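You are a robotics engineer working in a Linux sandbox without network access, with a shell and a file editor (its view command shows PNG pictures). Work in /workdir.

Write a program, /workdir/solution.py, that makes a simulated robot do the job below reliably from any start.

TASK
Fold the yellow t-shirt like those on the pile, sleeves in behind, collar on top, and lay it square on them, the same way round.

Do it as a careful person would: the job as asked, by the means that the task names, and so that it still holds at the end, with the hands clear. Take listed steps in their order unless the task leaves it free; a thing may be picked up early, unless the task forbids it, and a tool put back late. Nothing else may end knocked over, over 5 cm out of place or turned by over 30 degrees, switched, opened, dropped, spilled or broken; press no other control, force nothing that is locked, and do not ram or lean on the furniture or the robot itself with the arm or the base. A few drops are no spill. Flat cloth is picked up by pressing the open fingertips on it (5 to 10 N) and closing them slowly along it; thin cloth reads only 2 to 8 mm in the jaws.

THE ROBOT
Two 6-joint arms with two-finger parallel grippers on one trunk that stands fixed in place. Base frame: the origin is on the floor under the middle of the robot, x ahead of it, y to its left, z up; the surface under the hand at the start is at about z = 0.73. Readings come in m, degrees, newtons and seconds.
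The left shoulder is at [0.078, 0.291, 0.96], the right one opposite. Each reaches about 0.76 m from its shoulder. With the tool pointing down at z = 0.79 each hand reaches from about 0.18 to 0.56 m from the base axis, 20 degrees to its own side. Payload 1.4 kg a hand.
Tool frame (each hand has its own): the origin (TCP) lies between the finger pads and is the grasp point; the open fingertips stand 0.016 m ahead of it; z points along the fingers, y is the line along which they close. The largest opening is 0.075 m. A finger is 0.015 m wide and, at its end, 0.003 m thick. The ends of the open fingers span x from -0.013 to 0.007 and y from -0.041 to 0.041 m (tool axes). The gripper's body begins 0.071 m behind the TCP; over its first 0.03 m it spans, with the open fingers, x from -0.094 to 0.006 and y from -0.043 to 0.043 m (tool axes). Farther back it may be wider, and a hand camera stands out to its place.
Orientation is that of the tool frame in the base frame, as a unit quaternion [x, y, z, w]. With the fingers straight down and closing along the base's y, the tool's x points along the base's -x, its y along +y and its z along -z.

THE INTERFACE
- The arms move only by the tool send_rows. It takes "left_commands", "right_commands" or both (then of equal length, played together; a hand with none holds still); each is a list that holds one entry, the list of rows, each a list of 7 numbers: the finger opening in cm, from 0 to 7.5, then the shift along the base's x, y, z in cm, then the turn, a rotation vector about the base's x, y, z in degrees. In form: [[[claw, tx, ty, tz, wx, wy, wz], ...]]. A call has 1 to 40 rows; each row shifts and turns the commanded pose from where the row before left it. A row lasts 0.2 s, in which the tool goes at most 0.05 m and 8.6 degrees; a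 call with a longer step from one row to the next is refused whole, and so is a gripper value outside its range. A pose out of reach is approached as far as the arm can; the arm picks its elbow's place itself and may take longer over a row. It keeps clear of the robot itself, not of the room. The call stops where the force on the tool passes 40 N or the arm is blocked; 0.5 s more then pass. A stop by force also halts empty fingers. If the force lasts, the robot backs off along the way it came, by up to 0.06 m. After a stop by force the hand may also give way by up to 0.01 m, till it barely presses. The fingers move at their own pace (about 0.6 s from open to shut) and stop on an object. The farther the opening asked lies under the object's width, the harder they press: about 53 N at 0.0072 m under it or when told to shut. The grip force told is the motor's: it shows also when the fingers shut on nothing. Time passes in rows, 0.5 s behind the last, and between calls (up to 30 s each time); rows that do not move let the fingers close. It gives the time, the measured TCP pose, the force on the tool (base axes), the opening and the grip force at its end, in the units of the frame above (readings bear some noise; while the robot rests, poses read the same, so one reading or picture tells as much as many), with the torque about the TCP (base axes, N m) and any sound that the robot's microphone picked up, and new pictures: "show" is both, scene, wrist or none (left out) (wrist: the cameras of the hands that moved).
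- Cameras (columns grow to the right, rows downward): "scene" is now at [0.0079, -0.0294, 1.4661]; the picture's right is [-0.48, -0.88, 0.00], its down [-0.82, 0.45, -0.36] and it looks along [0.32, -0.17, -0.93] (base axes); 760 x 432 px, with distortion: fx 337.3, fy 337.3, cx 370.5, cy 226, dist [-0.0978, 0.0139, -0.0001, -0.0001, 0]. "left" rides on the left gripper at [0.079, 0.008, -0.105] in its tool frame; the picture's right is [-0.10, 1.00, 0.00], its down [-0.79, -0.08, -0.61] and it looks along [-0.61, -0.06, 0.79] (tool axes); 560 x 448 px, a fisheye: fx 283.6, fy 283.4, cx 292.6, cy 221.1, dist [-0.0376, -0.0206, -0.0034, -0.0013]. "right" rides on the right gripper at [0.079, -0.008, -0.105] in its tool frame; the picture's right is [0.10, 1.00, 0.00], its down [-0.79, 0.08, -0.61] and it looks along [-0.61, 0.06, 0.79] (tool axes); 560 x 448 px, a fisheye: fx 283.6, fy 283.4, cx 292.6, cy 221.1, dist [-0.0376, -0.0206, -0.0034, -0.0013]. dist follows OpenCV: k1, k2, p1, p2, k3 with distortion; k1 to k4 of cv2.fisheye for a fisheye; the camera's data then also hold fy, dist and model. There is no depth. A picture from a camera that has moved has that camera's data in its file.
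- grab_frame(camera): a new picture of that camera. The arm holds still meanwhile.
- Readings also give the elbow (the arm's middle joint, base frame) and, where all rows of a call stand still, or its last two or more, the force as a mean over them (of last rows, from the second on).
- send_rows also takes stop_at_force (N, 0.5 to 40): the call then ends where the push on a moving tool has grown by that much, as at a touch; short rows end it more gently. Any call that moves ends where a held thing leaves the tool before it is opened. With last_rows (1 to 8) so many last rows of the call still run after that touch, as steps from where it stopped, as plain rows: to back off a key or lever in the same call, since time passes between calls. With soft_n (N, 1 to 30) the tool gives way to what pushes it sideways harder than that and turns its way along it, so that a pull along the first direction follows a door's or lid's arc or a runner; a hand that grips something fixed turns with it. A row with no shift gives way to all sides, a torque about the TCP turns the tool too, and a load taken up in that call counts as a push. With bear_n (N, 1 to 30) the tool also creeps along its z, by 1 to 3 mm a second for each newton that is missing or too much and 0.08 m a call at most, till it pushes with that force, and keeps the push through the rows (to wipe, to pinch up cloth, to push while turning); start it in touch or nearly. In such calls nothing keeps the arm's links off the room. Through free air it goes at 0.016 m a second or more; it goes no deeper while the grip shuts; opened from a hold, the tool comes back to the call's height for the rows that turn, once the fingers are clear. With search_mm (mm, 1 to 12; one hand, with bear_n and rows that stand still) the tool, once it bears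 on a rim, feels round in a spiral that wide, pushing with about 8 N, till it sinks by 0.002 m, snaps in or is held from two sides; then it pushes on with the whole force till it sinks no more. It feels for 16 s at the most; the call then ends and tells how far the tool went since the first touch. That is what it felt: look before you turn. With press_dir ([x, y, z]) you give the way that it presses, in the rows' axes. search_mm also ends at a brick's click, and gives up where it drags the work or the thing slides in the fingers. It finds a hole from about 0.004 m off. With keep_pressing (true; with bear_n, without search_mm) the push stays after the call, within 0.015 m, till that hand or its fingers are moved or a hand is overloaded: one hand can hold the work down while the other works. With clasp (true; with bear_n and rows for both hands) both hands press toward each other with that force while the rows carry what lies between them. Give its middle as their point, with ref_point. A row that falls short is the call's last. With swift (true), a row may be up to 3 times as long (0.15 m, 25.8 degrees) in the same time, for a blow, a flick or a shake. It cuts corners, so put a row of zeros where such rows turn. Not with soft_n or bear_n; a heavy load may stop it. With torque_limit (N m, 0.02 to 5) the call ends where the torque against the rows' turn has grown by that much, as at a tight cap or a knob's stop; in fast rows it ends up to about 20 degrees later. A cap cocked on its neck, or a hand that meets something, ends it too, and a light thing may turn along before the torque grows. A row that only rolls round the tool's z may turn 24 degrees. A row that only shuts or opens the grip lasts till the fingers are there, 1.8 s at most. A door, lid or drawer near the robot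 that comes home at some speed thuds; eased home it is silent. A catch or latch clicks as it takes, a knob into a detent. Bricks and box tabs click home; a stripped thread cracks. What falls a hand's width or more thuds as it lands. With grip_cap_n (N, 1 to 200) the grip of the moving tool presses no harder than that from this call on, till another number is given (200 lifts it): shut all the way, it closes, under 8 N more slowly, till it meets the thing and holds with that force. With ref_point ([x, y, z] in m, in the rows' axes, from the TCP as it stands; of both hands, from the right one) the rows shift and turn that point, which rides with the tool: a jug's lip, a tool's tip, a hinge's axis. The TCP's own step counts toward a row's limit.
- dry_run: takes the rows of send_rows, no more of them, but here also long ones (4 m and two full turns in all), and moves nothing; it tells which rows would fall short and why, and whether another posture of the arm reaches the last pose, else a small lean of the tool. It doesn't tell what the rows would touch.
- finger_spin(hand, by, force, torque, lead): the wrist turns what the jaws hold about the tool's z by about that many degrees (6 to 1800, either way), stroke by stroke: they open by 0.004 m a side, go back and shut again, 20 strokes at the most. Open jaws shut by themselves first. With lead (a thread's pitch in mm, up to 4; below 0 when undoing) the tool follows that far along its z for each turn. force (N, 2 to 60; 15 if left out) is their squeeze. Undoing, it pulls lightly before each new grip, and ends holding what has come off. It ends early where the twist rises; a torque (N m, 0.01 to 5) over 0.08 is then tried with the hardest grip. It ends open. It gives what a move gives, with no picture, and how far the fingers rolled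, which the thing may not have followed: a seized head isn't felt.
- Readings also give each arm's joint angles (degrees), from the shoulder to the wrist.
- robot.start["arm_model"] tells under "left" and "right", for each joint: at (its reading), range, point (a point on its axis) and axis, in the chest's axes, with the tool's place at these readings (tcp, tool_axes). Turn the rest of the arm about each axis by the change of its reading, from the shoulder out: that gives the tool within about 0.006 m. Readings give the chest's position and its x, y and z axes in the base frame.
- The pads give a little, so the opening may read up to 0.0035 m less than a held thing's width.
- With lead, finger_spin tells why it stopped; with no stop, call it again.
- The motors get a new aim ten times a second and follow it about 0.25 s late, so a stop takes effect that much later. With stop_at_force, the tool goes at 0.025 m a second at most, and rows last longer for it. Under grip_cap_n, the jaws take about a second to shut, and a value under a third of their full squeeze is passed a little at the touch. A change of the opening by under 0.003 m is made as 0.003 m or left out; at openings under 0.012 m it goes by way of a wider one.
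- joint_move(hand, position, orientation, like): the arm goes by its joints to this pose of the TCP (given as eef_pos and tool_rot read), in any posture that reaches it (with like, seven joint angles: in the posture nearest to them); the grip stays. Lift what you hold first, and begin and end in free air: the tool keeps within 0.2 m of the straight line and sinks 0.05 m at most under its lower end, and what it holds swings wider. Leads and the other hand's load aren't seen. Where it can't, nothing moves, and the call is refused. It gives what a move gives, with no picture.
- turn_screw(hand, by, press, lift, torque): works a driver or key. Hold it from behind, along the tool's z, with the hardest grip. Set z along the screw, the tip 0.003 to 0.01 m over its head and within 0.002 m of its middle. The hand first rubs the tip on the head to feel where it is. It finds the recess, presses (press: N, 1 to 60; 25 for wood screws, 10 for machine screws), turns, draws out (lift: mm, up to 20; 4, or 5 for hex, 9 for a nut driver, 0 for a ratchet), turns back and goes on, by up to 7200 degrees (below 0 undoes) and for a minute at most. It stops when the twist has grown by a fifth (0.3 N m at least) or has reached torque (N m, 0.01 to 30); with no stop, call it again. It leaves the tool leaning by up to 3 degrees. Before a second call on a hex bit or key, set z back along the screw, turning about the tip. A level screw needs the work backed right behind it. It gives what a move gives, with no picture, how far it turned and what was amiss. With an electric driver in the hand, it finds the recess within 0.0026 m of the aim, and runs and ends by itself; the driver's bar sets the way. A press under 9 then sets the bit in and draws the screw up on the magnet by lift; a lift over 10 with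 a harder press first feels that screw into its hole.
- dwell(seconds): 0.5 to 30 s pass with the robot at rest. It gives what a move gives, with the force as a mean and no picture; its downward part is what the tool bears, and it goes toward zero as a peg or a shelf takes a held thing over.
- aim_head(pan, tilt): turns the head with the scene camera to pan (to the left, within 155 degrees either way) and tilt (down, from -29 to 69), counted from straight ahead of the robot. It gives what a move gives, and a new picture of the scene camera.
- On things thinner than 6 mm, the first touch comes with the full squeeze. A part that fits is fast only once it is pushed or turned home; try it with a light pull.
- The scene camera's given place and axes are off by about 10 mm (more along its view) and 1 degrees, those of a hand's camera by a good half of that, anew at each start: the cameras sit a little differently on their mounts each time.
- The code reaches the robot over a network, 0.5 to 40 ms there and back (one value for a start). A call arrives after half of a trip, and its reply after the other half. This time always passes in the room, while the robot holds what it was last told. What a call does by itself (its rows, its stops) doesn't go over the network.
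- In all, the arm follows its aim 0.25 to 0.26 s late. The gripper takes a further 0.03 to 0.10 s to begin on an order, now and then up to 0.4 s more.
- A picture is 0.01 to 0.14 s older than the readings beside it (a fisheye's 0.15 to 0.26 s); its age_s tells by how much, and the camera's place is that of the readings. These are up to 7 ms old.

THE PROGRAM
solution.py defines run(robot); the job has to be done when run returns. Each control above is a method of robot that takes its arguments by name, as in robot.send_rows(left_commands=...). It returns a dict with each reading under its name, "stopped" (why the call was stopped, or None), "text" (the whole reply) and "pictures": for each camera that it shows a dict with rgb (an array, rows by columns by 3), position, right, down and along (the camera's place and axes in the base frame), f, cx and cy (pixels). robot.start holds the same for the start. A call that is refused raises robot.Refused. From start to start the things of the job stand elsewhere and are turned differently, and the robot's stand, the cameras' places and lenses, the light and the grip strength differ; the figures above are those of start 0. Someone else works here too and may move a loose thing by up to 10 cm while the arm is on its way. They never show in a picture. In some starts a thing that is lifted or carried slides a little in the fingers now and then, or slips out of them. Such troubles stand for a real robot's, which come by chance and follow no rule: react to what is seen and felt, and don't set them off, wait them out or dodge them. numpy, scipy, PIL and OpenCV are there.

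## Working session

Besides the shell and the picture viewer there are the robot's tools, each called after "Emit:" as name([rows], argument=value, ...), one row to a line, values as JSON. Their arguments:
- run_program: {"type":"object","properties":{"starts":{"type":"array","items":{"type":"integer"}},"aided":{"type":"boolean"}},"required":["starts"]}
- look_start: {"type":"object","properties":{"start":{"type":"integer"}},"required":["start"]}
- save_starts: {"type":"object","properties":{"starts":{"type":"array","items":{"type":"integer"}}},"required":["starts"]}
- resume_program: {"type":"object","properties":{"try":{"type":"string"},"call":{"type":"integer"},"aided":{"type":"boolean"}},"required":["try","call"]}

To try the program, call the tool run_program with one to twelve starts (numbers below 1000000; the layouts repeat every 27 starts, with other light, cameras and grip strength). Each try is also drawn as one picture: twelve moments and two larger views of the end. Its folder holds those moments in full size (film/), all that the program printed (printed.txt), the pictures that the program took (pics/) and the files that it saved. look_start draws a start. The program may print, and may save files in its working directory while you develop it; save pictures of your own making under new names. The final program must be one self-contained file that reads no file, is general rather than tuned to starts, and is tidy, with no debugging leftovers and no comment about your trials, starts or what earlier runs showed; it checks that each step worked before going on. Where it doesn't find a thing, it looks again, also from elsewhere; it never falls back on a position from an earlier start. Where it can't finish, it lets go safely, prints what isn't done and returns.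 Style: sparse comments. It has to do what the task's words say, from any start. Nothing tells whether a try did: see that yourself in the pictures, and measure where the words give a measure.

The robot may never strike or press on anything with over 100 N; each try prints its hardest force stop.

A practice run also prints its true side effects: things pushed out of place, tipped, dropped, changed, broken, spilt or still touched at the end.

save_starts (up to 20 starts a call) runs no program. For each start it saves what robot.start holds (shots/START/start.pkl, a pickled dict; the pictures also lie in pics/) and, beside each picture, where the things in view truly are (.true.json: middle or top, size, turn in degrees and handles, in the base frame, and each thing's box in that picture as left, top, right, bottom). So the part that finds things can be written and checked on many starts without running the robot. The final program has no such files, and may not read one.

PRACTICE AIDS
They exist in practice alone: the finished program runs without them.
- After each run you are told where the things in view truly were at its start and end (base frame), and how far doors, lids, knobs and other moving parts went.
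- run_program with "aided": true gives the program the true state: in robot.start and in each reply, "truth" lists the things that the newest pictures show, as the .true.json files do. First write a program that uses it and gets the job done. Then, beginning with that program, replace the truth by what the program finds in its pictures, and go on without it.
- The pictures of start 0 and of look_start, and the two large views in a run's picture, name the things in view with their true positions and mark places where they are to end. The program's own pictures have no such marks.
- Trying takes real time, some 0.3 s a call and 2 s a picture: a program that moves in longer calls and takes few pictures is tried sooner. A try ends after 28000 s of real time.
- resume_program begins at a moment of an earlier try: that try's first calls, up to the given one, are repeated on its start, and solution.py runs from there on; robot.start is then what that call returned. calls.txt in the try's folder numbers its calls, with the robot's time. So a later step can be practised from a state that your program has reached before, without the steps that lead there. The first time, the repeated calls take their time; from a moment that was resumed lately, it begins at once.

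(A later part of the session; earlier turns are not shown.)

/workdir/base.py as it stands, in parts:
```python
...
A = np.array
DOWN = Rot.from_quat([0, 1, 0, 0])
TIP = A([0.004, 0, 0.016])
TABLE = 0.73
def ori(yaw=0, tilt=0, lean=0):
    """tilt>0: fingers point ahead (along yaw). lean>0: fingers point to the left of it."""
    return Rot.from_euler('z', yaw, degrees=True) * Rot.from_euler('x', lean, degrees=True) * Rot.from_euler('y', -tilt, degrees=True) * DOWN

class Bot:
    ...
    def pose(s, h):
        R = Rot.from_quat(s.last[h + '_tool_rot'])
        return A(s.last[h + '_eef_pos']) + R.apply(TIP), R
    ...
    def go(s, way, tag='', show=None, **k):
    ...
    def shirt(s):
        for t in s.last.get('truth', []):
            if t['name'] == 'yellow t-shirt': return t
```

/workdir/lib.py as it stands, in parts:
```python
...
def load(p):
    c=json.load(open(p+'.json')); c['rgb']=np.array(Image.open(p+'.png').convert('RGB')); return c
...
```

View /workdir/v/a.png

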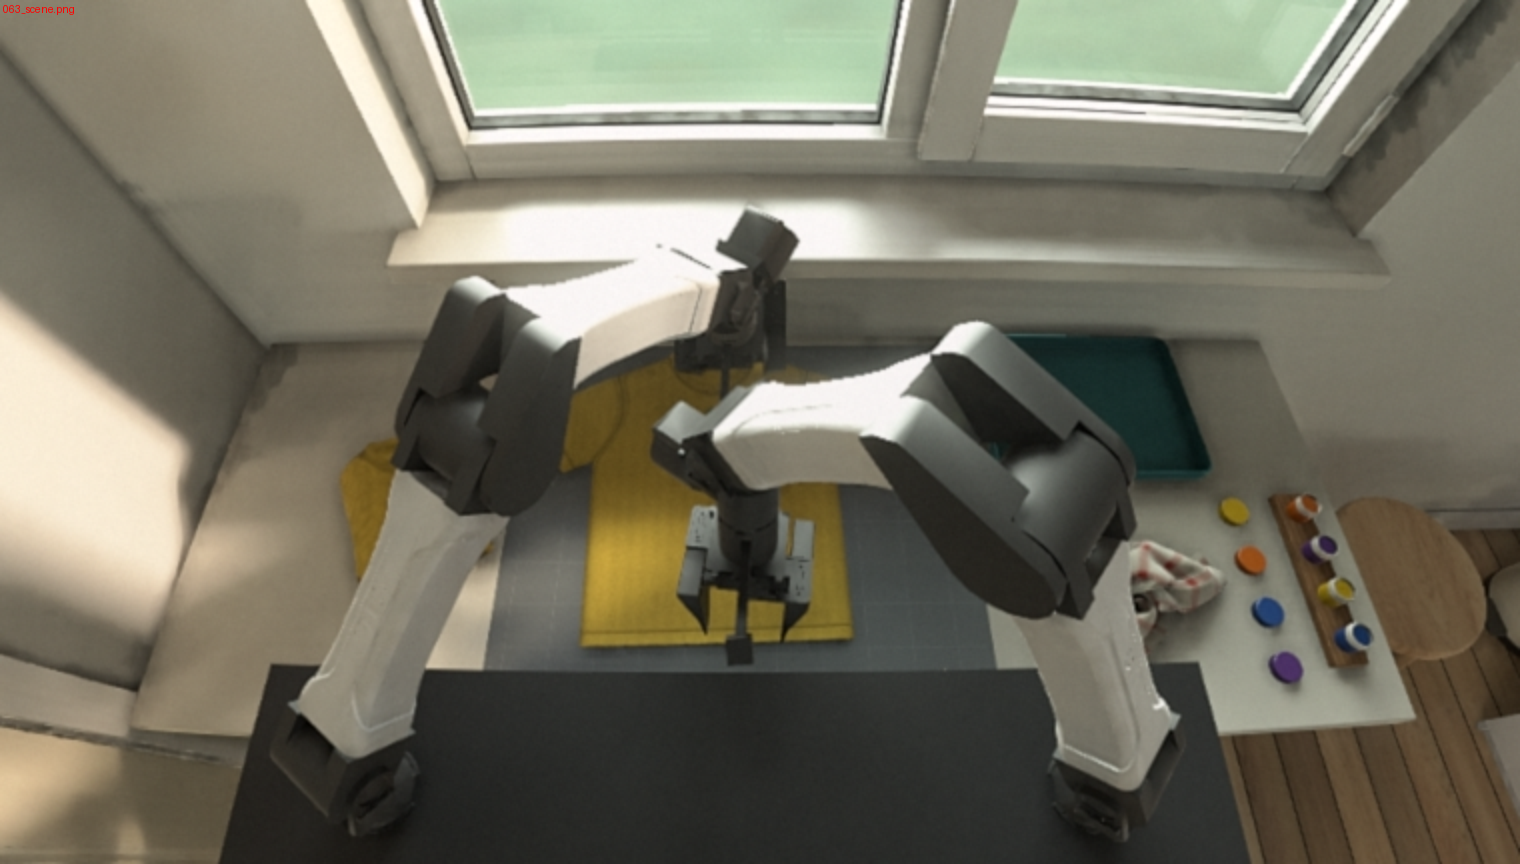

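```bash
cd /workdir; cat > kin.py <<'EOF'

SIDE = {'left': 1, 'right': -1}
HULL = A([[x, y, z] for x in (-0.094, 0.006) for y in (-0.055, 0.055) for z in (-0.071, -0.101)] + [[0.079 + a, b, -0.105 + c] for a in (-0.02, 0.02) for b in (-0.02, 0.02) for c in (-0.02, 0.02)])

def joints(hand, tip, M):
    """M: (n,3,3) tool matrices. Returns stretch, J4, J5, J6, wrist centre, J5 axis."""
    wc = tip - M @ (TIP + [0.044, 0, 0.1675])
    d = wc - [0.06, 0.3 * SIDE[hand], 0.96]
    r = np.hypot(d[:, 0], d[:, 1]); er = d * [1, 1, 0] / r[:, None]; en = np.cross([0, 0, 1], er)
    z = M[:, :, 2]; pitch = np.arctan2((z * er).sum(1), z[:, 2]) % (2 * np.pi)
    r4 = r - 0.02 - 0.0739 * np.sin(pitch); z4 = d[:, 2] - 0.0739 * np.cos(pitch)
    D = np.hypot(r4, z4)
    bend = np.arccos(np.clip((D * D - 0.264 ** 2 - 0.2521 ** 2) / (2 * 0.264 * 0.2521), -1, 1))
    q2 = np.arctan2(r4, z4) - np.arctan2(0.2521 * np.sin(bend), 0.264 + 0.2521 * np.cos(bend))
    q4 = np.degrees(pitch - q2 - bend) - 13.74
    out = -np.cos(pitch)[:, None] * er + np.sin(pitch)[:, None] * A([0, 0, 1])
    q5 = np.degrees(np.arcsin((z * en).sum(1)))
    q6 = np.degrees(np.arctan2((M[:, :, 1] * out).sum(1), -(M[:, :, 0] * out).sum(1)))
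    return D, q4, q5, q6, wc, out

def posture(hand, tip, yaw, tilt, lean=0, wall=0.64, level=False):
    T, Ln = np.meshgrid(np.arange(-30, 61, 1.0), [0.0] if level else np.arange(-50, 51, 2.0))
    T = T.ravel(); Ln = Ln.ravel()
    M = (Rot.from_euler('ZXY', np.c_[np.full_like(T, yaw), Ln, -T], degrees=True) * DOWN).as_matrix()
    D, q4, q5, q6, wc, out = joints(hand, tip, M)
    P = tip + np.einsum('nij,kj->nki', M, HULL - TIP)
    bad = np.maximum(D - 0.497, 0) + 0.002 * np.maximum(np.abs(q4) - 82, 0) + 0.002 * np.maximum(np.abs(q6) - 113, 0)
    bad += np.maximum(TABLE + 0.012 - P[..., 2], 0).max(1)
    bad += np.maximum(P[..., 0] - wall + 0.012, 0).max(1)
    bad += np.maximum(np.minimum(P[..., 0] - wall + 0.062, P[..., 2] - 0.885), 0).max(1)
    bad += np.maximum(np.minimum(0.17 - P[..., 0], 0.85 - P[..., 2]), 0).max(1)
    i = np.argmin(np.hypot(T - tilt, Ln - lean) + 5000 * bad)
    if bad[i] > 0.002: print('      posture', hand, tip.round(3), 'bad %.3f' % bad[i], T[i], Ln[i])
    return ori(yaw, T[i], Ln[i])
EOF
cat > exp.py <<'EOF'

def unit(a):
    return A([np.cos(np.radians(a)), np.sin(np.radians(a)), 0])
UP = A([0, 0, 1.0])

def pinch(b, grips, opening, wall, tag):
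    """grips: hand -> (inner fingertip place, outward unit, yaw, tilt)"""
    R = {}; P = {}
    for h, (p, out, yaw, tilt) in grips.items():
        P[h] = p + out * (opening / 200 + 0.002); R[h] = posture(h, P[h], yaw, tilt, wall=wall, level=True)
    def high(h):
        p = P[h] + UP * 0.07; p[0] = min(p[0], wall - 0.11); return p
    b.go([{h: (high(h) + [0, 0.08 * SIDE[h], 0.03], posture(h, high(h) + [0, 0.08 * SIDE[h], 0.03], grips[h][2], grips[h][3], wall=wall), opening) for h in P},
          {h: (high(h) - UP * 0.03, R[h]) for h in P}, {h: (P[h] + UP * 0.02,) for h in P}], tag + ' over', show='wrist')
    off = {h: (b.cmd[h][0] - b.pose(h)[0]) for h in P}
    b.go([{**{h: (P[h] + off[h] * 0.5 - UP * 0.014,) for h in P}, 'n': 4}], tag + ' press')
    n = int(opening / 0.6)
    b.go([{**{h: (b.cmd[h][0] - grips[h][1] * (opening / 200 - 0.002), None, 0) for h in P}, 'n': n}], tag + ' shut', show='wrist')
    return R

def release(b, hands, out, tag):
    b.go([{**{h: (b.cmd[h][0] + out * 0.012 + UP * 0.002, None, 3.0) for h in hands}, 'n': 3},
          {**{h: (b.cmd[h][0] + out * 0.012 + UP * 0.045 - b.cmd[h][1].apply([0, 0, 0.015]) - A([0.03 * (b.cmd[h][0][0] > 0.5), 0, 0]),) for h in hands}, 'n': 3}], tag + ' free', show='wrist')

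def park(b, tag):
    b.go([{h: (A([np.clip(b.cmd[h][0][0], 0.25, 0.48), b.cmd[h][0][1] + 0.08 * SIDE[h], 0.88]),) for h in SIDE}, {h: (A([0.33, 0.3 * SIDE[h], 0.96]), ori()) for h in SIDE}], tag + ' park', show='both')
    print(b.shirt())

def run(robot):
    b = Bot(robot); t = b.shirt(); wall = 0.64
    o = A(t['own_corners']); H = (o[0] + o[1]) / 2; H[2] = TABLE; d = A(t['neck']) - H; a0 = np.degrees(np.arctan2(d[1], d[0]))
    opening, a1 = {-0.02: (4.5, 12), -0.012: (3.5, 12), 0.01: (6.0, 12)}[t['centre'][1]]
    robot.aim_head(pan=0, tilt=69)
    V = 0.093; U = {'left': 0.35, 'right': 0.025}; T = {'left': 30, 'right': -10}; ridge = opening / 200
    eu, ev = unit(a0), unit(a0 + 90)
    pinch(b, {h: (H + eu * U[h] + ev * (V - ridge), ev, a0, T[h]) for h in U}, opening, wall, 'op1')
    eu, ev = unit(a1), unit(a1 + 90); H = A([0.195, -0.035, TABLE])
    def at(h, v, z, lean=0):
        p = H + eu * (U[h] + 0.003 * SIDE[h]) + ev * v + UP * z
        return p, posture(h, p, a1, T[h], lean, wall)
    b.go([{**{h: (b.cmd[h][0] + UP * 0.045 - ev * 0.01 - A([0.02 * (h == 'left'), 0, 0]),) for h in U}, 'n': 3}, {**{h: at(h, V - 0.09, 0.11) for h in U}, 'step': 0.025}, {**{h: at(h, V - 0.155, 0.145) for h in U}, 'step': 0.025}], 'op1 up', show='both')
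    print(b.shirt())
    b.go([{**{h: at(h, V - 0.14, 0.115) for h in U}, 'step': 0.02}, {**{h: at(h, V - 0.06, 0.04) for h in U}, 'step': 0.02}, {**{h: at(h, V - ridge, 0.012) for h in U}, 'step': 0.015}], 'op1 down', show='both')
    release(b, U, ev, 'op1'); park(b, 'op1')
    pinch(b, {h: (H + eu * U[h] - ev * (V - ridge), -ev, a1, T[h]) for h in U}, opening, wall, 'op2')
    b.go([{**{h: at(h, -V + ridge + 0.012, 0.035) for h in U}, 'n': 3}, {**{h: at(h, -V + 0.085, 0.11) for h in U}, 'step': 0.025}, {**{h: at(h, -V + 0.15, 0.14) for h in U}, 'step': 0.025}], 'op2 up', show='both')
    print(b.shirt())
    b.go([{**{h: at(h, -V + 0.14, 0.115) for h in U}, 'step': 0.02}, {**{h: at(h, -V + 0.06, 0.04) for h in U}, 'step': 0.02}, {**{h: at(h, -V + ridge, 0.012) for h in U}, 'step': 0.015}], 'op2 down', show='both')
    release(b, U, -ev, 'op2'); park(b, 'op2')
EOF
cat base.py kin.py exp.py > solution.py
cat > fake.py <<'EOF'
import pickle, json, sys, numpy as np
from scipy.spatial.transform import Rotation as Rot
import solution as S
class Fake:
    class Refused(Exception): pass
    def __init__(s,n):
        s.start=pickle.load(open(f'shots/{n}/start.pkl','rb')); s.start['truth']=json.load(open(f'shots/{n}/pics/000_scene.true.json'))['things']; s.st=dict(s.start); s.st['text']=''
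    def aim_head(s,**k): return s.st
    def grab_frame(s,**k): return s.st
    def send_rows(s,**k):
        st=dict(s.st)
        for h in ('left','right'):
            if h+'_commands' in k:
                p=np.array(st[h+'_eef_pos']);R=Rot.from_quat(st[h+'_tool_rot']); rows=k[h+'_commands'][0]
                assert len(rows)<=40
                for r in rows:
                    assert np.linalg.norm(r[1:4])<=5 and np.linalg.norm(r[4:])<=8.6 and 0<=r[0]<=7.5,r
                    p=p+np.array(r[1:4])/100;R=Rot.from_rotvec(r[4:],degrees=True)*R
                st[h+'_eef_pos']=p.round(5).tolist();st[h+'_tool_rot']=R.as_quat().tolist()
                D,q4,q5,q6,wc,out=S.joints(h,p+R.apply(S.TIP),R.as_matrix()[None])
                e=(R*S.DOWN.inv()).as_euler('ZXY',degrees=True)
                st[h+'_joint angles']='D %.3f q4 %.0f q5 %.0f q6 %.0f wc %s yaw %.0f lean %.0f tilt %.0f'%(D[0],q4[0],q5[0],q6[0],wc[0].round(3),e[0],e[1],-e[2])
        st['time']+=0.5+0.2*len(rows); s.st=st; return st
if __name__=='__main__': S.run(Fake(int(sys.argv[1])))
EOF
python3 fake.py 10 | sed 's/err.*gap//' | cut -c1-200; python3 -c "
import solution as S, numpy as np
print(S.joints('left',np.array([0.54,0.0028,0.7863]),S.ori(0,30).as_matrix()[None]))
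print(S.joints('right',np.array([0.2098,-0.0041,0.7823]),S.ori(0,-12).as_matrix()[None]))"
```

```text
op1 over: real 0 t 2.7 rows 11 None
    left  [0.5575 0.0718 0.75  ]  0.0749 0.1 D 0.449 q4 23 q5 13 q6 -23 wc [0.507 0.073 0.933] yaw -1 lean -0 tilt 30
    right [0.2326 0.0789 0.75  ]  0.0749 0.1 D 0.451 q4 58 q5 12 q6 56 wc [0.324 0.077 0.916] yaw -1 lean 0 tilt -14
    ! 
op1 press: real 0 t 4.0 rows 4 None
    left  [0.5575 0.0718 0.716 ]  0.0749 0.1 D 0.448 q4 19 q5 13 q6 -23 wc [0.507 0.073 0.899] yaw -1 lean -0 tilt 30
    right [0.2326 0.0789 0.716 ]  0.0749 0.1 D 0.450 q4 54 q5 12 q6 56 wc [0.324 0.077 0.882] yaw -1 lean 0 tilt -14
    ! 
op1 shut: real 0 t 5.9 rows 7 None
    left  [0.5571 0.0513 0.716 ]  0.0749 0.1 D 0.457 q4 21 q5 13 q6 -24 wc [0.507 0.052 0.899] yaw -1 lean -0 tilt 30
    right [0.2321 0.0584 0.716 ]  0.0749 0.1 D 0.434 q4 50 q5 11 q6 54 wc [0.323 0.056 0.882] yaw -1 lean 0 tilt -14
    ! 
op1 up: real 0 t 8.6 rows 11 None
    left  [ 0.5532 -0.0223  0.875 ]  0.0749 0.1 D 0.492 q4 45 q5 30 q6 -44 wc [ 0.467 -0.035  1.043] yaw 12 lean -2 tilt 42
    right [ 0.2294 -0.0911  0.875 ]  0.0749 0.1 D 0.363 q4 64 q5 5 q6 30 wc [ 0.307 -0.075  1.047] yaw 12 lean 0 tilt -10
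    ! 
{'name': 'yellow t-shirt', 'centre': [0.411, -0.02, 0.732], 'corners': [[0.202, -0.166, 0.732], [0.506, -0.253, 0.733], [0.517, 0.208, 0.733], [0.209, 0.135, 0.732]], 'top_z': 0.739, 'own_corners': [[
op1 down: real 0 t 11.5 rows 12 None
    left  [0.5256 0.1073 0.742 ]  0.0749 0.1 D 0.414 q4 19 q5 18 q6 -34 wc [0.477 0.097 0.925] yaw 12 lean 0 tilt 30
    right [0.2019 0.0385 0.742 ]  0.0749 0.1 D 0.407 q4 48 q5 7 q6 46 wc [0.279 0.055 0.914] yaw 12 lean 0 tilt -10
    ! 
op1 free: real 0 t 13.2 rows 6 None
    left  [0.4858 0.1175 0.8   ]  0.0749 0.1 D 0.384 q4 23 q5 18 q6 -35 wc [0.437 0.107 0.983] yaw 12 lean 0 tilt 30
    right [0.2019 0.0508 0.8018]  0.0749 0.1 D 0.426 q4 60 q5 7 q6 47 wc [0.279 0.067 0.974] yaw 12 lean 0 tilt -10
    ! 
op1 park: real 0 t 16.1 rows 12 None
    left  [0.33 0.3  0.96]  0.0749 0.1 D 0.394 q4 76 q5 0 q6 -0 wc [0.378 0.3   1.144] yaw -0 lean 0 tilt 0
    right [ 0.33 -0.3   0.96]  0.0749 0.1 D 0.394 q4 76 q5 0 q6 -0 wc [ 0.378 -0.3    1.144] yaw -0 lean 0 tilt 0
    ! 
{'name': 'yellow t-shirt', 'centre': [0.411, -0.02, 0.732], 'corners': [[0.202, -0.166, 0.732], [0.506, -0.253, 0.733], [0.517, 0.208, 0.733], [0.209, 0.135, 0.732]], 'top_z': 0.739, 'own_corners': [[
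      posture left [ 0.557 -0.055  0.73 ] bad 0.005 42.0 0.0
op2 over: real 1 t 19.4 rows 14 None
    left  [ 0.5571 -0.0552  0.75  ]  0.0749 0.1 D 0.502 q4 37 q5 33 q6 -46 wc [ 0.472 -0.073  0.918] yaw 12 lean -0 tilt 42
    right [ 0.2392 -0.1227  0.75  ]  0.0749 0.1 D 0.330 q4 42 q5 6 q6 24 wc [ 0.328 -0.104  0.916] yaw 12 lean 0 tilt -14
    ! 
op2 press: real 1 t 20.7 rows 4 None
    left  [ 0.5571 -0.0552  0.716 ]  0.0749 0.1 D 0.502 q4 33 q5 33 q6 -46 wc [ 0.472 -0.073  0.884] yaw 12 lean -0 tilt 42
    right [ 0.2392 -0.1227  0.716 ]  0.0749 0.1 D 0.329 q4 36 q5 6 q6 24 wc [ 0.328 -0.104  0.882] yaw 12 lean 0 tilt -14
    ! 
op2 shut: real 1 t 22.6 rows 7 None
    left  [ 0.5528 -0.0351  0.716 ]  0.0749 0.1 D 0.484 q4 26 q5 32 q6 -45 wc [ 0.468 -0.053  0.884] yaw 12 lean -0 tilt 42
    right [ 0.2349 -0.1027  0.716 ]  0.0749 0.1 D 0.337 q4 37 q5 6 q6 27 wc [ 0.324 -0.084  0.882] yaw 12 lean 0 tilt -14
    ! 
op2 up: real 1 t 25.1 rows 10 None
    left  [0.5284 0.0941 0.87  ]  0.0749 0.1 D 0.444 q4 40 q5 20 q6 -35 wc [0.473 0.082 1.051] yaw 12 lean 0 tilt 32
    right [0.2047 0.0253 0.87  ]  0.0749 0.1 D 0.426 q4 70 q5 7 q6 45 wc [0.282 0.042 1.042] yaw 12 lean 0 tilt -10
    ! 
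{'name': 'yellow t-shirt', 'centre': [0.411, -0.02, 0.732], 'corners': [[0.202, -0.166, 0.732], [0.506, -0.253, 0.733], [0.517, 0.208, 0.733], [0.209, 0.135, 0.732]], 'top_z': 0.739, 'own_corners': [[
op2 down: real 1 t 28.0 rows 12 None
    left  [ 0.5549 -0.0306  0.742 ]  0.0749 0.1 D 0.495 q4 37 q5 25 q6 -45 wc [ 0.489 -0.038  0.92 ] yaw 12 lean -2 tilt 35
    right [ 0.2312 -0.0994  0.742 ]  0.0749 0.1 D 0.322 q4 37 q5 5 q6 29 wc [ 0.309 -0.083  0.914] yaw 12 lean 0 tilt -10
    ! 
op2 free: real 1 t 29.7 rows 6 None
    left  [ 0.5189 -0.0437  0.7993]  0.0749 0.1 D 0.485 q4 42 q5 26 q6 -49 wc [ 0.453 -0.051  0.977] yaw 12 lean -2 tilt 35
    right [ 0.2362 -0.1106  0.8018]  0.0749 0.1 D 0.330 q4 49 q5 5 q6 27 wc [ 0.314 -0.094  0.974] yaw 12 lean 0 tilt -10
    ! 
op2 park: real 1 t 32.6 rows 12 None
    left  [0.33 0.3  0.96]  0.0749 0.1 D 0.394 q4 76 q5 -0 q6 -0 wc [0.378 0.3   1.143] yaw 0 lean 0 tilt 0
    right [ 0.33 -0.3   0.96]  0.0749 0.1 D 0.394 q4 76 q5 -0 q6 -0 wc [ 0.378 -0.3    1.144] yaw 0 lean 0 tilt 0
    ! 
{'name': 'yellow t-shirt', 'centre': [0.411, -0.02, 0.732], 'corners': [[0.202, -0.166, 0.732], [0.506, -0.253, 0.733], [0.517, 0.208, 0.733], [0.209, 0.135, 0.732]], 'top_z': 0.739, 'own_corners': [[
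(array([0.47695175]), array([37.0104598]), array([16.52104258]), array([-30.91386164]), array([[0.48981922, 0.0028    , 0.96921566]]), array([[ 0.74299839, -0.51374883,  0.42897032]]))
(array([0.37320376]), array([48.86618504]), array([9.37168622]), array([50.93741312]), array([[ 0.29490288, -0.0041    ,  0.95181032]]), array([[ 0.61639823,  0.77645806, -0.13101949]]))
```

```bash
cd /workdir; sed -i 's/{-0.02: (4.5, 12), -0.012: (3.5, 12), 0.01: (6.0, 12)}/{-0.02: (4.5, 16), -0.012: (3.5, 16), 0.01: (6.0, 16)}/; s/H = A(\[0.195, -0.035, TABLE\])/H = A([0.198, -0.022, TABLE])/' exp.py; cat base.py kin.py exp.py > solution.py; for s in 10 26 19; do python3 fake.py $s | grep -E "posture|Error"; done
```

```text
(no output)
```

Emit:
run_program(starts=[10,26,19], aided=true)

```text
start 10: the program ran to its end; ended at 36 s after 15 calls; force stops 0; side effects: none; picture: runs/006_start10/film.png
truly, at the start (base frame, m): yellow t-shirt middle [0.411, -0.02, 0.732], its own corners (two of the hem, then the upper outer ends) [[0.209, 0.135, 0.732], [0.202, -0.166, 0.732], [0.506, -0.253, 0.733], [0.517, 0.208, 0.733]], the middle of its top edge [0.591, -0.024, 0.732], 100% lying open; checked towel middle [0.256, -0.441, 0.752], its own corners [[0.225, -0.335, 0.731], [0.184, -0.404, 0.731], [0.321, -0.559, 0.731], [0.336, -0.385, 0.737]], 22% lying open; folded yellow t-shirt middle [0.394, 0.407, 0.76], turned -96.0 degrees; folded yellow t-shirt middle [0.388, 0.412, 0.74], turned -99.0 degrees; teal tray middle [0.522, -0.46, 0.742], turned -90.0 degrees
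truly, at the end (base frame, m): yellow t-shirt middle [0.404, 0.034, 0.74], its own corners (two of the hem, then the upper outer ends) [[0.216, -0.018, 0.732], [0.228, -0.061, 0.732], [0.482, 0.078, 0.735], [0.506, 0.024, 0.731]], the middle of its top edge [0.567, 0.085, 0.732], 50% lying open; folded yellow t-shirt middle [0.394, 0.407, 0.76], turned -96.0 degrees; folded yellow t-shirt middle [0.388, 0.412, 0.74], turned -99.0 degrees; checked towel middle [0.256, -0.441, 0.752], its own corners [[0.225, -0.335, 0.731], [0.184, -0.404, 0.731], [0.321, -0.559, 0.731], [0.336, -0.385, 0.737]], 22% lying open; teal tray middle [0.522, -0.46, 0.742], turned -90.0 degrees
]
    ! stops so far: 1
op2 shut: real 181 t 25.1 rows 7 None
    left  [ 0.5629 -0.0111  0.7317] err [  7.9 -14.   15.7] [-2.1 -2.7  0.1] F [3.1, -3.6, 2.0] gap 0.0021 53.7 [37.3, 68.4, 0.0, 56.0, 28.1, 118.9, 47.0]
    right [ 0.2437 -0.092   0.7313] err [ 1.1 -5.3 15.3] [-0.2  0.1  0.3] F [-0.5, -3.6, 6.5] gap 0.0021 18.7 [41.6, 41.1, 0.0, 109.9, 39.5, 85.8, 25.1]
    ! stops so far: 1
op2 up: real 209 t 28.1 rows 10 None
    left  [0.522  0.1291 0.8709] err [ 0.4 -0.9  0.9] [-0.2  0.1  0.5] F [5.4, -2.6, -0.1] gap 0.0021 54.0 [23.9, 36.5, 0.0, 79.0, 40.8, 108.7, 36.5]
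    right [0.2086 0.0379 0.8749] err [ 5.1 -0.9  4.9] [ 1.  -1.2 -0.2] F [-0.7, -2.5, -0.6] gap 0.0021 19.3 [58.2, 37.3, 0.0, 77.6, 71.1, 83.8, 41.9]
    ! stops so far: 1
{'name': 'yellow t-shirt', 'centre': [0.392, 0.072, 0.783], 'corners': [[0.217, -0.021, 0.742], [0.522, 0.039, 0.735], [0.562, 0.155, 0.848], [0.196, 0.028, 0.742]], 'top_z': 0.883, 'own_corners': [[0.215, -0.018, 0.732], [0.213, -0.008, 0.834], [0.483, 0.083, 0.741], [0.504, 0.028, 0.731]], 'lies_open': 0.28, 'neck': [0.549, 0.143, 0.799]}
op2 down: real 238 t 31.4 rows 12 None
    left  [0.5572 0.009  0.7508] err [0.4 1.5 8.8] [-0.6 -0.1 -0. ] F [-4.4, 4.3, 0.4] gap 0.0021 53.9 [35.4, 62.6, 0.0, 62.1, 28.5, 116.6, 45.9]
    right [ 0.2425 -0.0752  0.7496] err [3.9 8.5 7.6] [ 1.4 -1.1 -0.3] F [-0.1, 1.1, 0.7] gap 0.0021 19.1 [43.5, 37.0, 0.0, 110.6, 39.5, 85.1, 27.3]
    ! stops so far: 1
op2 free: real 249 t 33.2 rows 6 None
    left  [ 0.5272 -0.005   0.8015] err [5.9 1.1 2.5] [-0.8 -0.5  0.3] F [5.1, -3.9, 0.0] gap 0.0301 0.0 [38.7, 53.9, 0.0, 66.7, 33.8, 118.2, 49.4]
    right [ 0.2385 -0.0955  0.7997] err [-5.9 -0.9 -2. ] [-0.1  0.8 -0.1] F [-0.7, 0.2, -2.2] gap 0.0301 0.0 [41.4, 29.5, 0.0, 109.9, 50.3, 85.3, 25.1]
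    ! stops so far: 1
op2 park: real 255 t 36.2 rows 12 None
    left  [0.3318 0.3002 0.9608] err [1.8 0.2 0.8] [0.1 0.5 0.9] F [0.6, 0.4, -0.2] gap 0.0301 0.0 [-0.1, 10.9, 0.0, 93.5, 76.1, 90.1, 0.8]
    right [ 0.3292 -0.2962  0.9621] err [-0.8  3.8  2.1] [ 0.2 -0.3  0.2] F [-2.5, -0.1, -1.4] gap 0.0301 0.1 [0.6, 9.4, 0.0, 94.8, 75.4, 89.8, 0.4]
    ! stops so far: 1
{'name': 'yellow t-shirt', 'centre': [0.404, 0.034, 0.74], 'corners': [[0.23, -0.106, 0.739], [0.582, 0.003, 0.743], [0.538, 0.157, 0.736], [0.196, 0.028, 0.741]], 'top_z': 0.765, 'own_corners': [[0.216, -0.018, 0.732], [0.228, -0.061, 0.732], [0.482, 0.078, 0.735], [0.506, 0.024, 0.731]], 'lies_open': 0.5, 'neck': [0.567, 0.085, 0.732]}

start 26: the program ran to its end; ended at 36 s after 15 calls; force stops 0; side effects: none; picture: runs/006_start26/film.png
truly, at the start (base frame, m): yellow t-shirt middle [0.406, -0.012, 0.732], its own corners (two of the hem, then the upper outer ends) [[0.201, 0.139, 0.732], [0.201, -0.162, 0.732], [0.506, -0.243, 0.733], [0.507, 0.218, 0.733]], the middle of its top edge [0.586, -0.013, 0.732], 100% lying open; folded yellow t-shirt middle [0.273, 0.429, 0.76], turned -83.0 degrees; folded yellow t-shirt middle [0.266, 0.435, 0.74], turned -86.0 degrees; checked towel middle [0.256, -0.441, 0.752], its own corners [[0.225, -0.335, 0.731], [0.184, -0.404, 0.731], [0.321, -0.559, 0.731], [0.336, -0.385, 0.737]], 22% lying open
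truly, at the end (base frame, m): yellow t-shirt middle [0.401, 0.03, 0.739], its own corners (two of the hem, then the upper outer ends) [[0.193, 0.017, 0.732], [0.227, -0.085, 0.732], [0.495, 0.063, 0.738], [0.488, 0.048, 0.731]], the middle of its top edge [0.574, 0.077, 0.746], 52% lying open; folded yellow t-shirt middle [0.273, 0.429, 0.76], turned -83.0 degrees; checked towel middle [0.256, -0.441, 0.752], its own corners [[0.225, -0.335, 0.731], [0.184, -0.404, 0.731], [0.321, -0.559, 0.731], [0.336, -0.385, 0.737]], 22% lying open; folded yellow t-shirt middle [0.266, 0.435, 0.74], turned -86.0 degrees; teal tray middle [0.522, -0.46, 0.742], turned -90.0 degrees
al 165 t 24.6 rows 5 None
    left  [ 0.5692 -0.0209  0.7344] err [ 12.4 -21.4  21.4] [-3.  -4.  -0.4] F [2.5, -5.7, 3.3] gap 0.0029 51.4 [38.0, 68.9, 0.0, 55.2, 25.9, 119.8, 46.7]
    right [ 0.2446 -0.0967  0.7346] err [-0.3 -6.6 20.1] [-1.   1.   0.3] F [1.0, -3.1, 13.2] gap 0.0029 17.6 [40.7, 41.1, 0.0, 109.5, 40.9, 85.6, 24.1]
op2 up: real 192 t 27.6 rows 10 None
    left  [0.5221 0.1275 0.8625] err [ 0.4 -2.6 -7.5] [0.3 0.3 0.4] F [4.8, -3.1, -0.5] gap 0.0025 52.1 [24.3, 37.6, 0.0, 79.1, 40.1, 109.2, 36.7]
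    right [0.206  0.0366 0.8712] err [ 2.6 -2.2  1.2] [ 0.1 -0.7  0.4] F [-2.7, -4.0, -0.9] gap 0.0029 17.0 [58.5, 38.0, 0.0, 77.5, 71.5, 83.8, 41.7]
{'name': 'yellow t-shirt', 'centre': [0.387, 0.077, 0.783], 'corners': [[0.204, 0.003, 0.747], [0.568, 0.13, 0.745], [0.542, 0.164, 0.827], [0.187, 0.062, 0.732]], 'top_z': 0.877, 'own_corners': [[0.193, 0.016, 0.732], [0.199, 0.019, 0.843], [0.488, 0.077, 0.754], [0.488, 0.049, 0.731]], 'lies_open': 0.24, 'neck': [0.549, 0.139, 0.781]}
op2 down: real 226 t 30.9 rows 12 None
    left  [0.5582 0.0064 0.7459] err [0.  3.7 3.9] [ 0.3 -0.  -0.1] F [-5.7, 5.3, 1.8] gap 0.0025 52.2 [35.4, 62.7, 0.0, 63.4, 26.1, 116.0, 46.0]
    right [ 0.2422 -0.0837  0.7434] err [2.2 4.8 1.4] [ 0.4 -0.6 -0.2] F [-0.1, 0.5, 1.0] gap 0.0029 17.3 [42.7, 38.0, 0.0, 111.1, 39.2, 85.5, 26.5]
op2 free: real 241 t 32.7 rows 6 None
    left  [ 0.5258 -0.0125  0.795 ] err [ 3.3 -2.  -3.9] [-0.3  0.3 -0.3] F [4.9, -3.0, -1.2] gap 0.0299 0.0 [39.0, 54.5, 0.0, 67.2, 32.2, 116.9, 49.6]
    right [ 0.2408 -0.1002  0.7921] err [-4.9 -0.9 -9.6] [-0.6  0.8 -0.2] F [0.7, 0.9, -2.1] gap 0.0302 0.1 [40.7, 30.5, 0.0, 110.5, 49.1, 85.7, 24.5]
    ! right hand out of reach, approached as far as the arm can: row 6 (row 6: the arm would meet the other arm; short by 0.005 m and 0.0 degrees)
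op2 park: real 248 t 35.7 rows 12 None
    left  [0.3292 0.2986 0.9564] err [-0.8 -1.4 -3.6] [0.5 0.8 0.3] F [0.0, 0.1, -0.6] gap 0.0299 0.1 [0.5, 10.7, 0.0, 94.8, 75.4, 90.5, 0.8]
    right [ 0.3294 -0.2974  0.9541] err [-0.6  2.6 -5.9] [-0.2 -0.2 -0.1] F [-3.3, 0.6, -2.0] gap 0.0302 0.0 [0.6, 9.7, 0.0, 96.3, 73.9, 90.2, 0.7]
{'name': 'yellow t-shirt', 'centre': [0.401, 0.03, 0.739], 'corners': [[0.228, -0.107, 0.738], [0.577, -0.003, 0.749], [0.529, 0.154, 0.732], [0.188, 0.063, 0.732]], 'top_z': 0.764, 'own_corners': [[0.193, 0.017, 0.732], [0.227, -0.085, 0.732], [0.495, 0.063, 0.738], [0.488, 0.048, 0.731]], 'lies_open': 0.52, 'neck': [0.574, 0.077, 0.746]}

start 19: the program ran to its end; ended at 36 s after 15 calls; force stops 0; side effects: none; picture: runs/006_start19/film.png
truly, at the start (base frame, m): yellow t-shirt middle [0.409, 0.01, 0.732], its own corners (two of the hem, then the upper outer ends) [[0.198, 0.152, 0.732], [0.21, -0.149, 0.732], [0.519, -0.216, 0.733], [0.501, 0.244, 0.733]], the middle of its top edge [0.589, 0.017, 0.732], 100% lying open; checked towel middle [0.256, -0.441, 0.752], its own corners [[0.225, -0.335, 0.731], [0.184, -0.404, 0.731], [0.321, -0.559, 0.731], [0.336, -0.385, 0.737]], 22% lying open; folded yellow t-shirt middle [0.468, 0.353, 0.76], turned -84.0 degrees; folded yellow t-shirt middle [0.462, 0.359, 0.74], turned -86.0 degrees
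truly, at the end (base frame, m): yellow t-shirt middle [0.395, 0.031, 0.739], its own corners (two of the hem, then the upper outer ends) [[0.203, -0.009, 0.732], [0.219, -0.103, 0.732], [0.48, 0.038, 0.743], [0.5, 0.012, 0.731]], the middle of its top edge [0.568, 0.084, 0.743], 50% lying open; checked towel middle [0.256, -0.441, 0.752], its own corners [[0.225, -0.335, 0.731], [0.184, -0.404, 0.731], [0.321, -0.559, 0.731], [0.336, -0.385, 0.737]], 22% lying open; folded yellow t-shirt middle [0.468, 0.353, 0.76], turned -84.0 degrees; folded yellow t-shirt middle [0.462, 0.359, 0.74], turned -86.0 degrees
[36.8, 67.0, 0.0, 61.1, 23.0, 119.5, 46.2]
    right [ 0.2395 -0.0875  0.732 ] err [ -2.5 -11.   17.5] [-1.5  1.2  0.3] F [-0.5, -4.1, 8.5] gap 0.0043 12.1 [42.5, 42.0, 0.0, 108.5, 41.1, 85.5, 25.8]
op2 up: real 218 t 29.8 rows 10 None
    left  [0.5234 0.1275 0.8657] err [ 1.8 -2.6 -4.3] [ 0.2 -0.3  0.2] F [4.6, -2.9, -0.7] gap 0.0019 55.4 [24.2, 37.1, 0.0, 79.5, 39.6, 109.2, 36.4]
    right [0.2061 0.0361 0.8695] err [ 2.6 -2.7 -0.5] [ 0.3 -0.5  0.1] F [-2.0, -4.7, -1.0] gap 0.0041 10.8 [58.3, 37.8, 0.0, 78.2, 70.9, 83.5, 41.8]
{'name': 'yellow t-shirt', 'centre': [0.386, 0.067, 0.781], 'corners': [[0.209, -0.029, 0.743], [0.502, 0.009, 0.738], [0.532, 0.156, 0.739], [0.189, 0.035, 0.733]], 'top_z': 0.882, 'own_corners': [[0.202, -0.009, 0.732], [0.189, 0.002, 0.859], [0.479, 0.037, 0.752], [0.501, 0.012, 0.731]], 'lies_open': 0.3, 'neck': [0.547, 0.125, 0.792]}
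op2 down: real 269 t 33.0 rows 11 None
    left  [0.5555 0.0153 0.7464] err [0.8 0.6 4.4] [-0.4 -0.2 -0.2] F [-5.6, 4.8, 0.9] gap 0.0019 56.4 [35.4, 63.4, 0.0, 61.5, 29.6, 117.7, 45.0]
    right [ 0.238  -0.0709  0.7472] err [1.5 5.6 5.2] [ 0.8 -0.3 -0.3] F [0.5, 0.6, 0.1] gap 0.0041 11.0 [44.4, 38.2, 0.0, 109.6, 40.3, 84.8, 28.2]
op2 free: real 281 t 34.8 rows 6 None
    left  [5.263e-01 7.000e-04 7.955e-01] err [ 7.  -0.  -3.4] [-0.7 -0.4  0.1] F [4.8, -3.9, -0.8] gap 0.0296 0.0 [38.6, 55.0, 0.0, 65.8, 35.0, 119.1, 48.8]
    right [ 0.2364 -0.0897  0.7973] err [-5.9 -2.4 -4.5] [-0.4  0.9  0.2] F [-0.3, 0.3, -0.1] gap 0.0299 0.0 [42.5, 30.5, 0.0, 109.1, 50.4, 85.3, 26.0]
    ! the left wrist leant on something, up to 8 N
op2 park: real 285 t 35.5 rows 11 None
    left  [0.5162 0.0191 0.8142] err [ 186.2 -280.9 -145.8] [  4.6 -37.2  16.5] F [3.1, -3.3, -0.2] gap 0.0296 0.1 [37.8, 48.6, 0.0, 73.5, 33.3, 119.2, 48.3]
    right [ 0.2391 -0.0918  0.8042] err [ -90.9  208.2 -155.8] [-1.6 10.1 16.1] F [-0.6, 0.2, 0.3] gap 0.0299 0.0 [42.1, 29.1, 0.0, 109.1, 51.1, 85.7, 25.6]
    ! right hand out of reach, approached as far as the arm can: row 1 (row 1: the arm would meet the other arm; short by 0.022 m and 0.0 degrees)
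    ! the left wrist leant on something, up to 10 N
{'name': 'yellow t-shirt', 'centre': [0.395, 0.031, 0.739], 'corners': [[0.221, -0.109, 0.742], [0.581, 0.038, 0.732], [0.533, 0.155, 0.739], [0.19, 0.036, 0.732]], 'top_z': 0.765, 'own_corners': [[0.203, -0.009, 0.732], [0.219, -0.103, 0.732], [0.48, 0.038, 0.743], [0.5, 0.012, 0.731]], 'lies_open': 0.5, 'neck': [0.568, 0.084, 0.743]}
```

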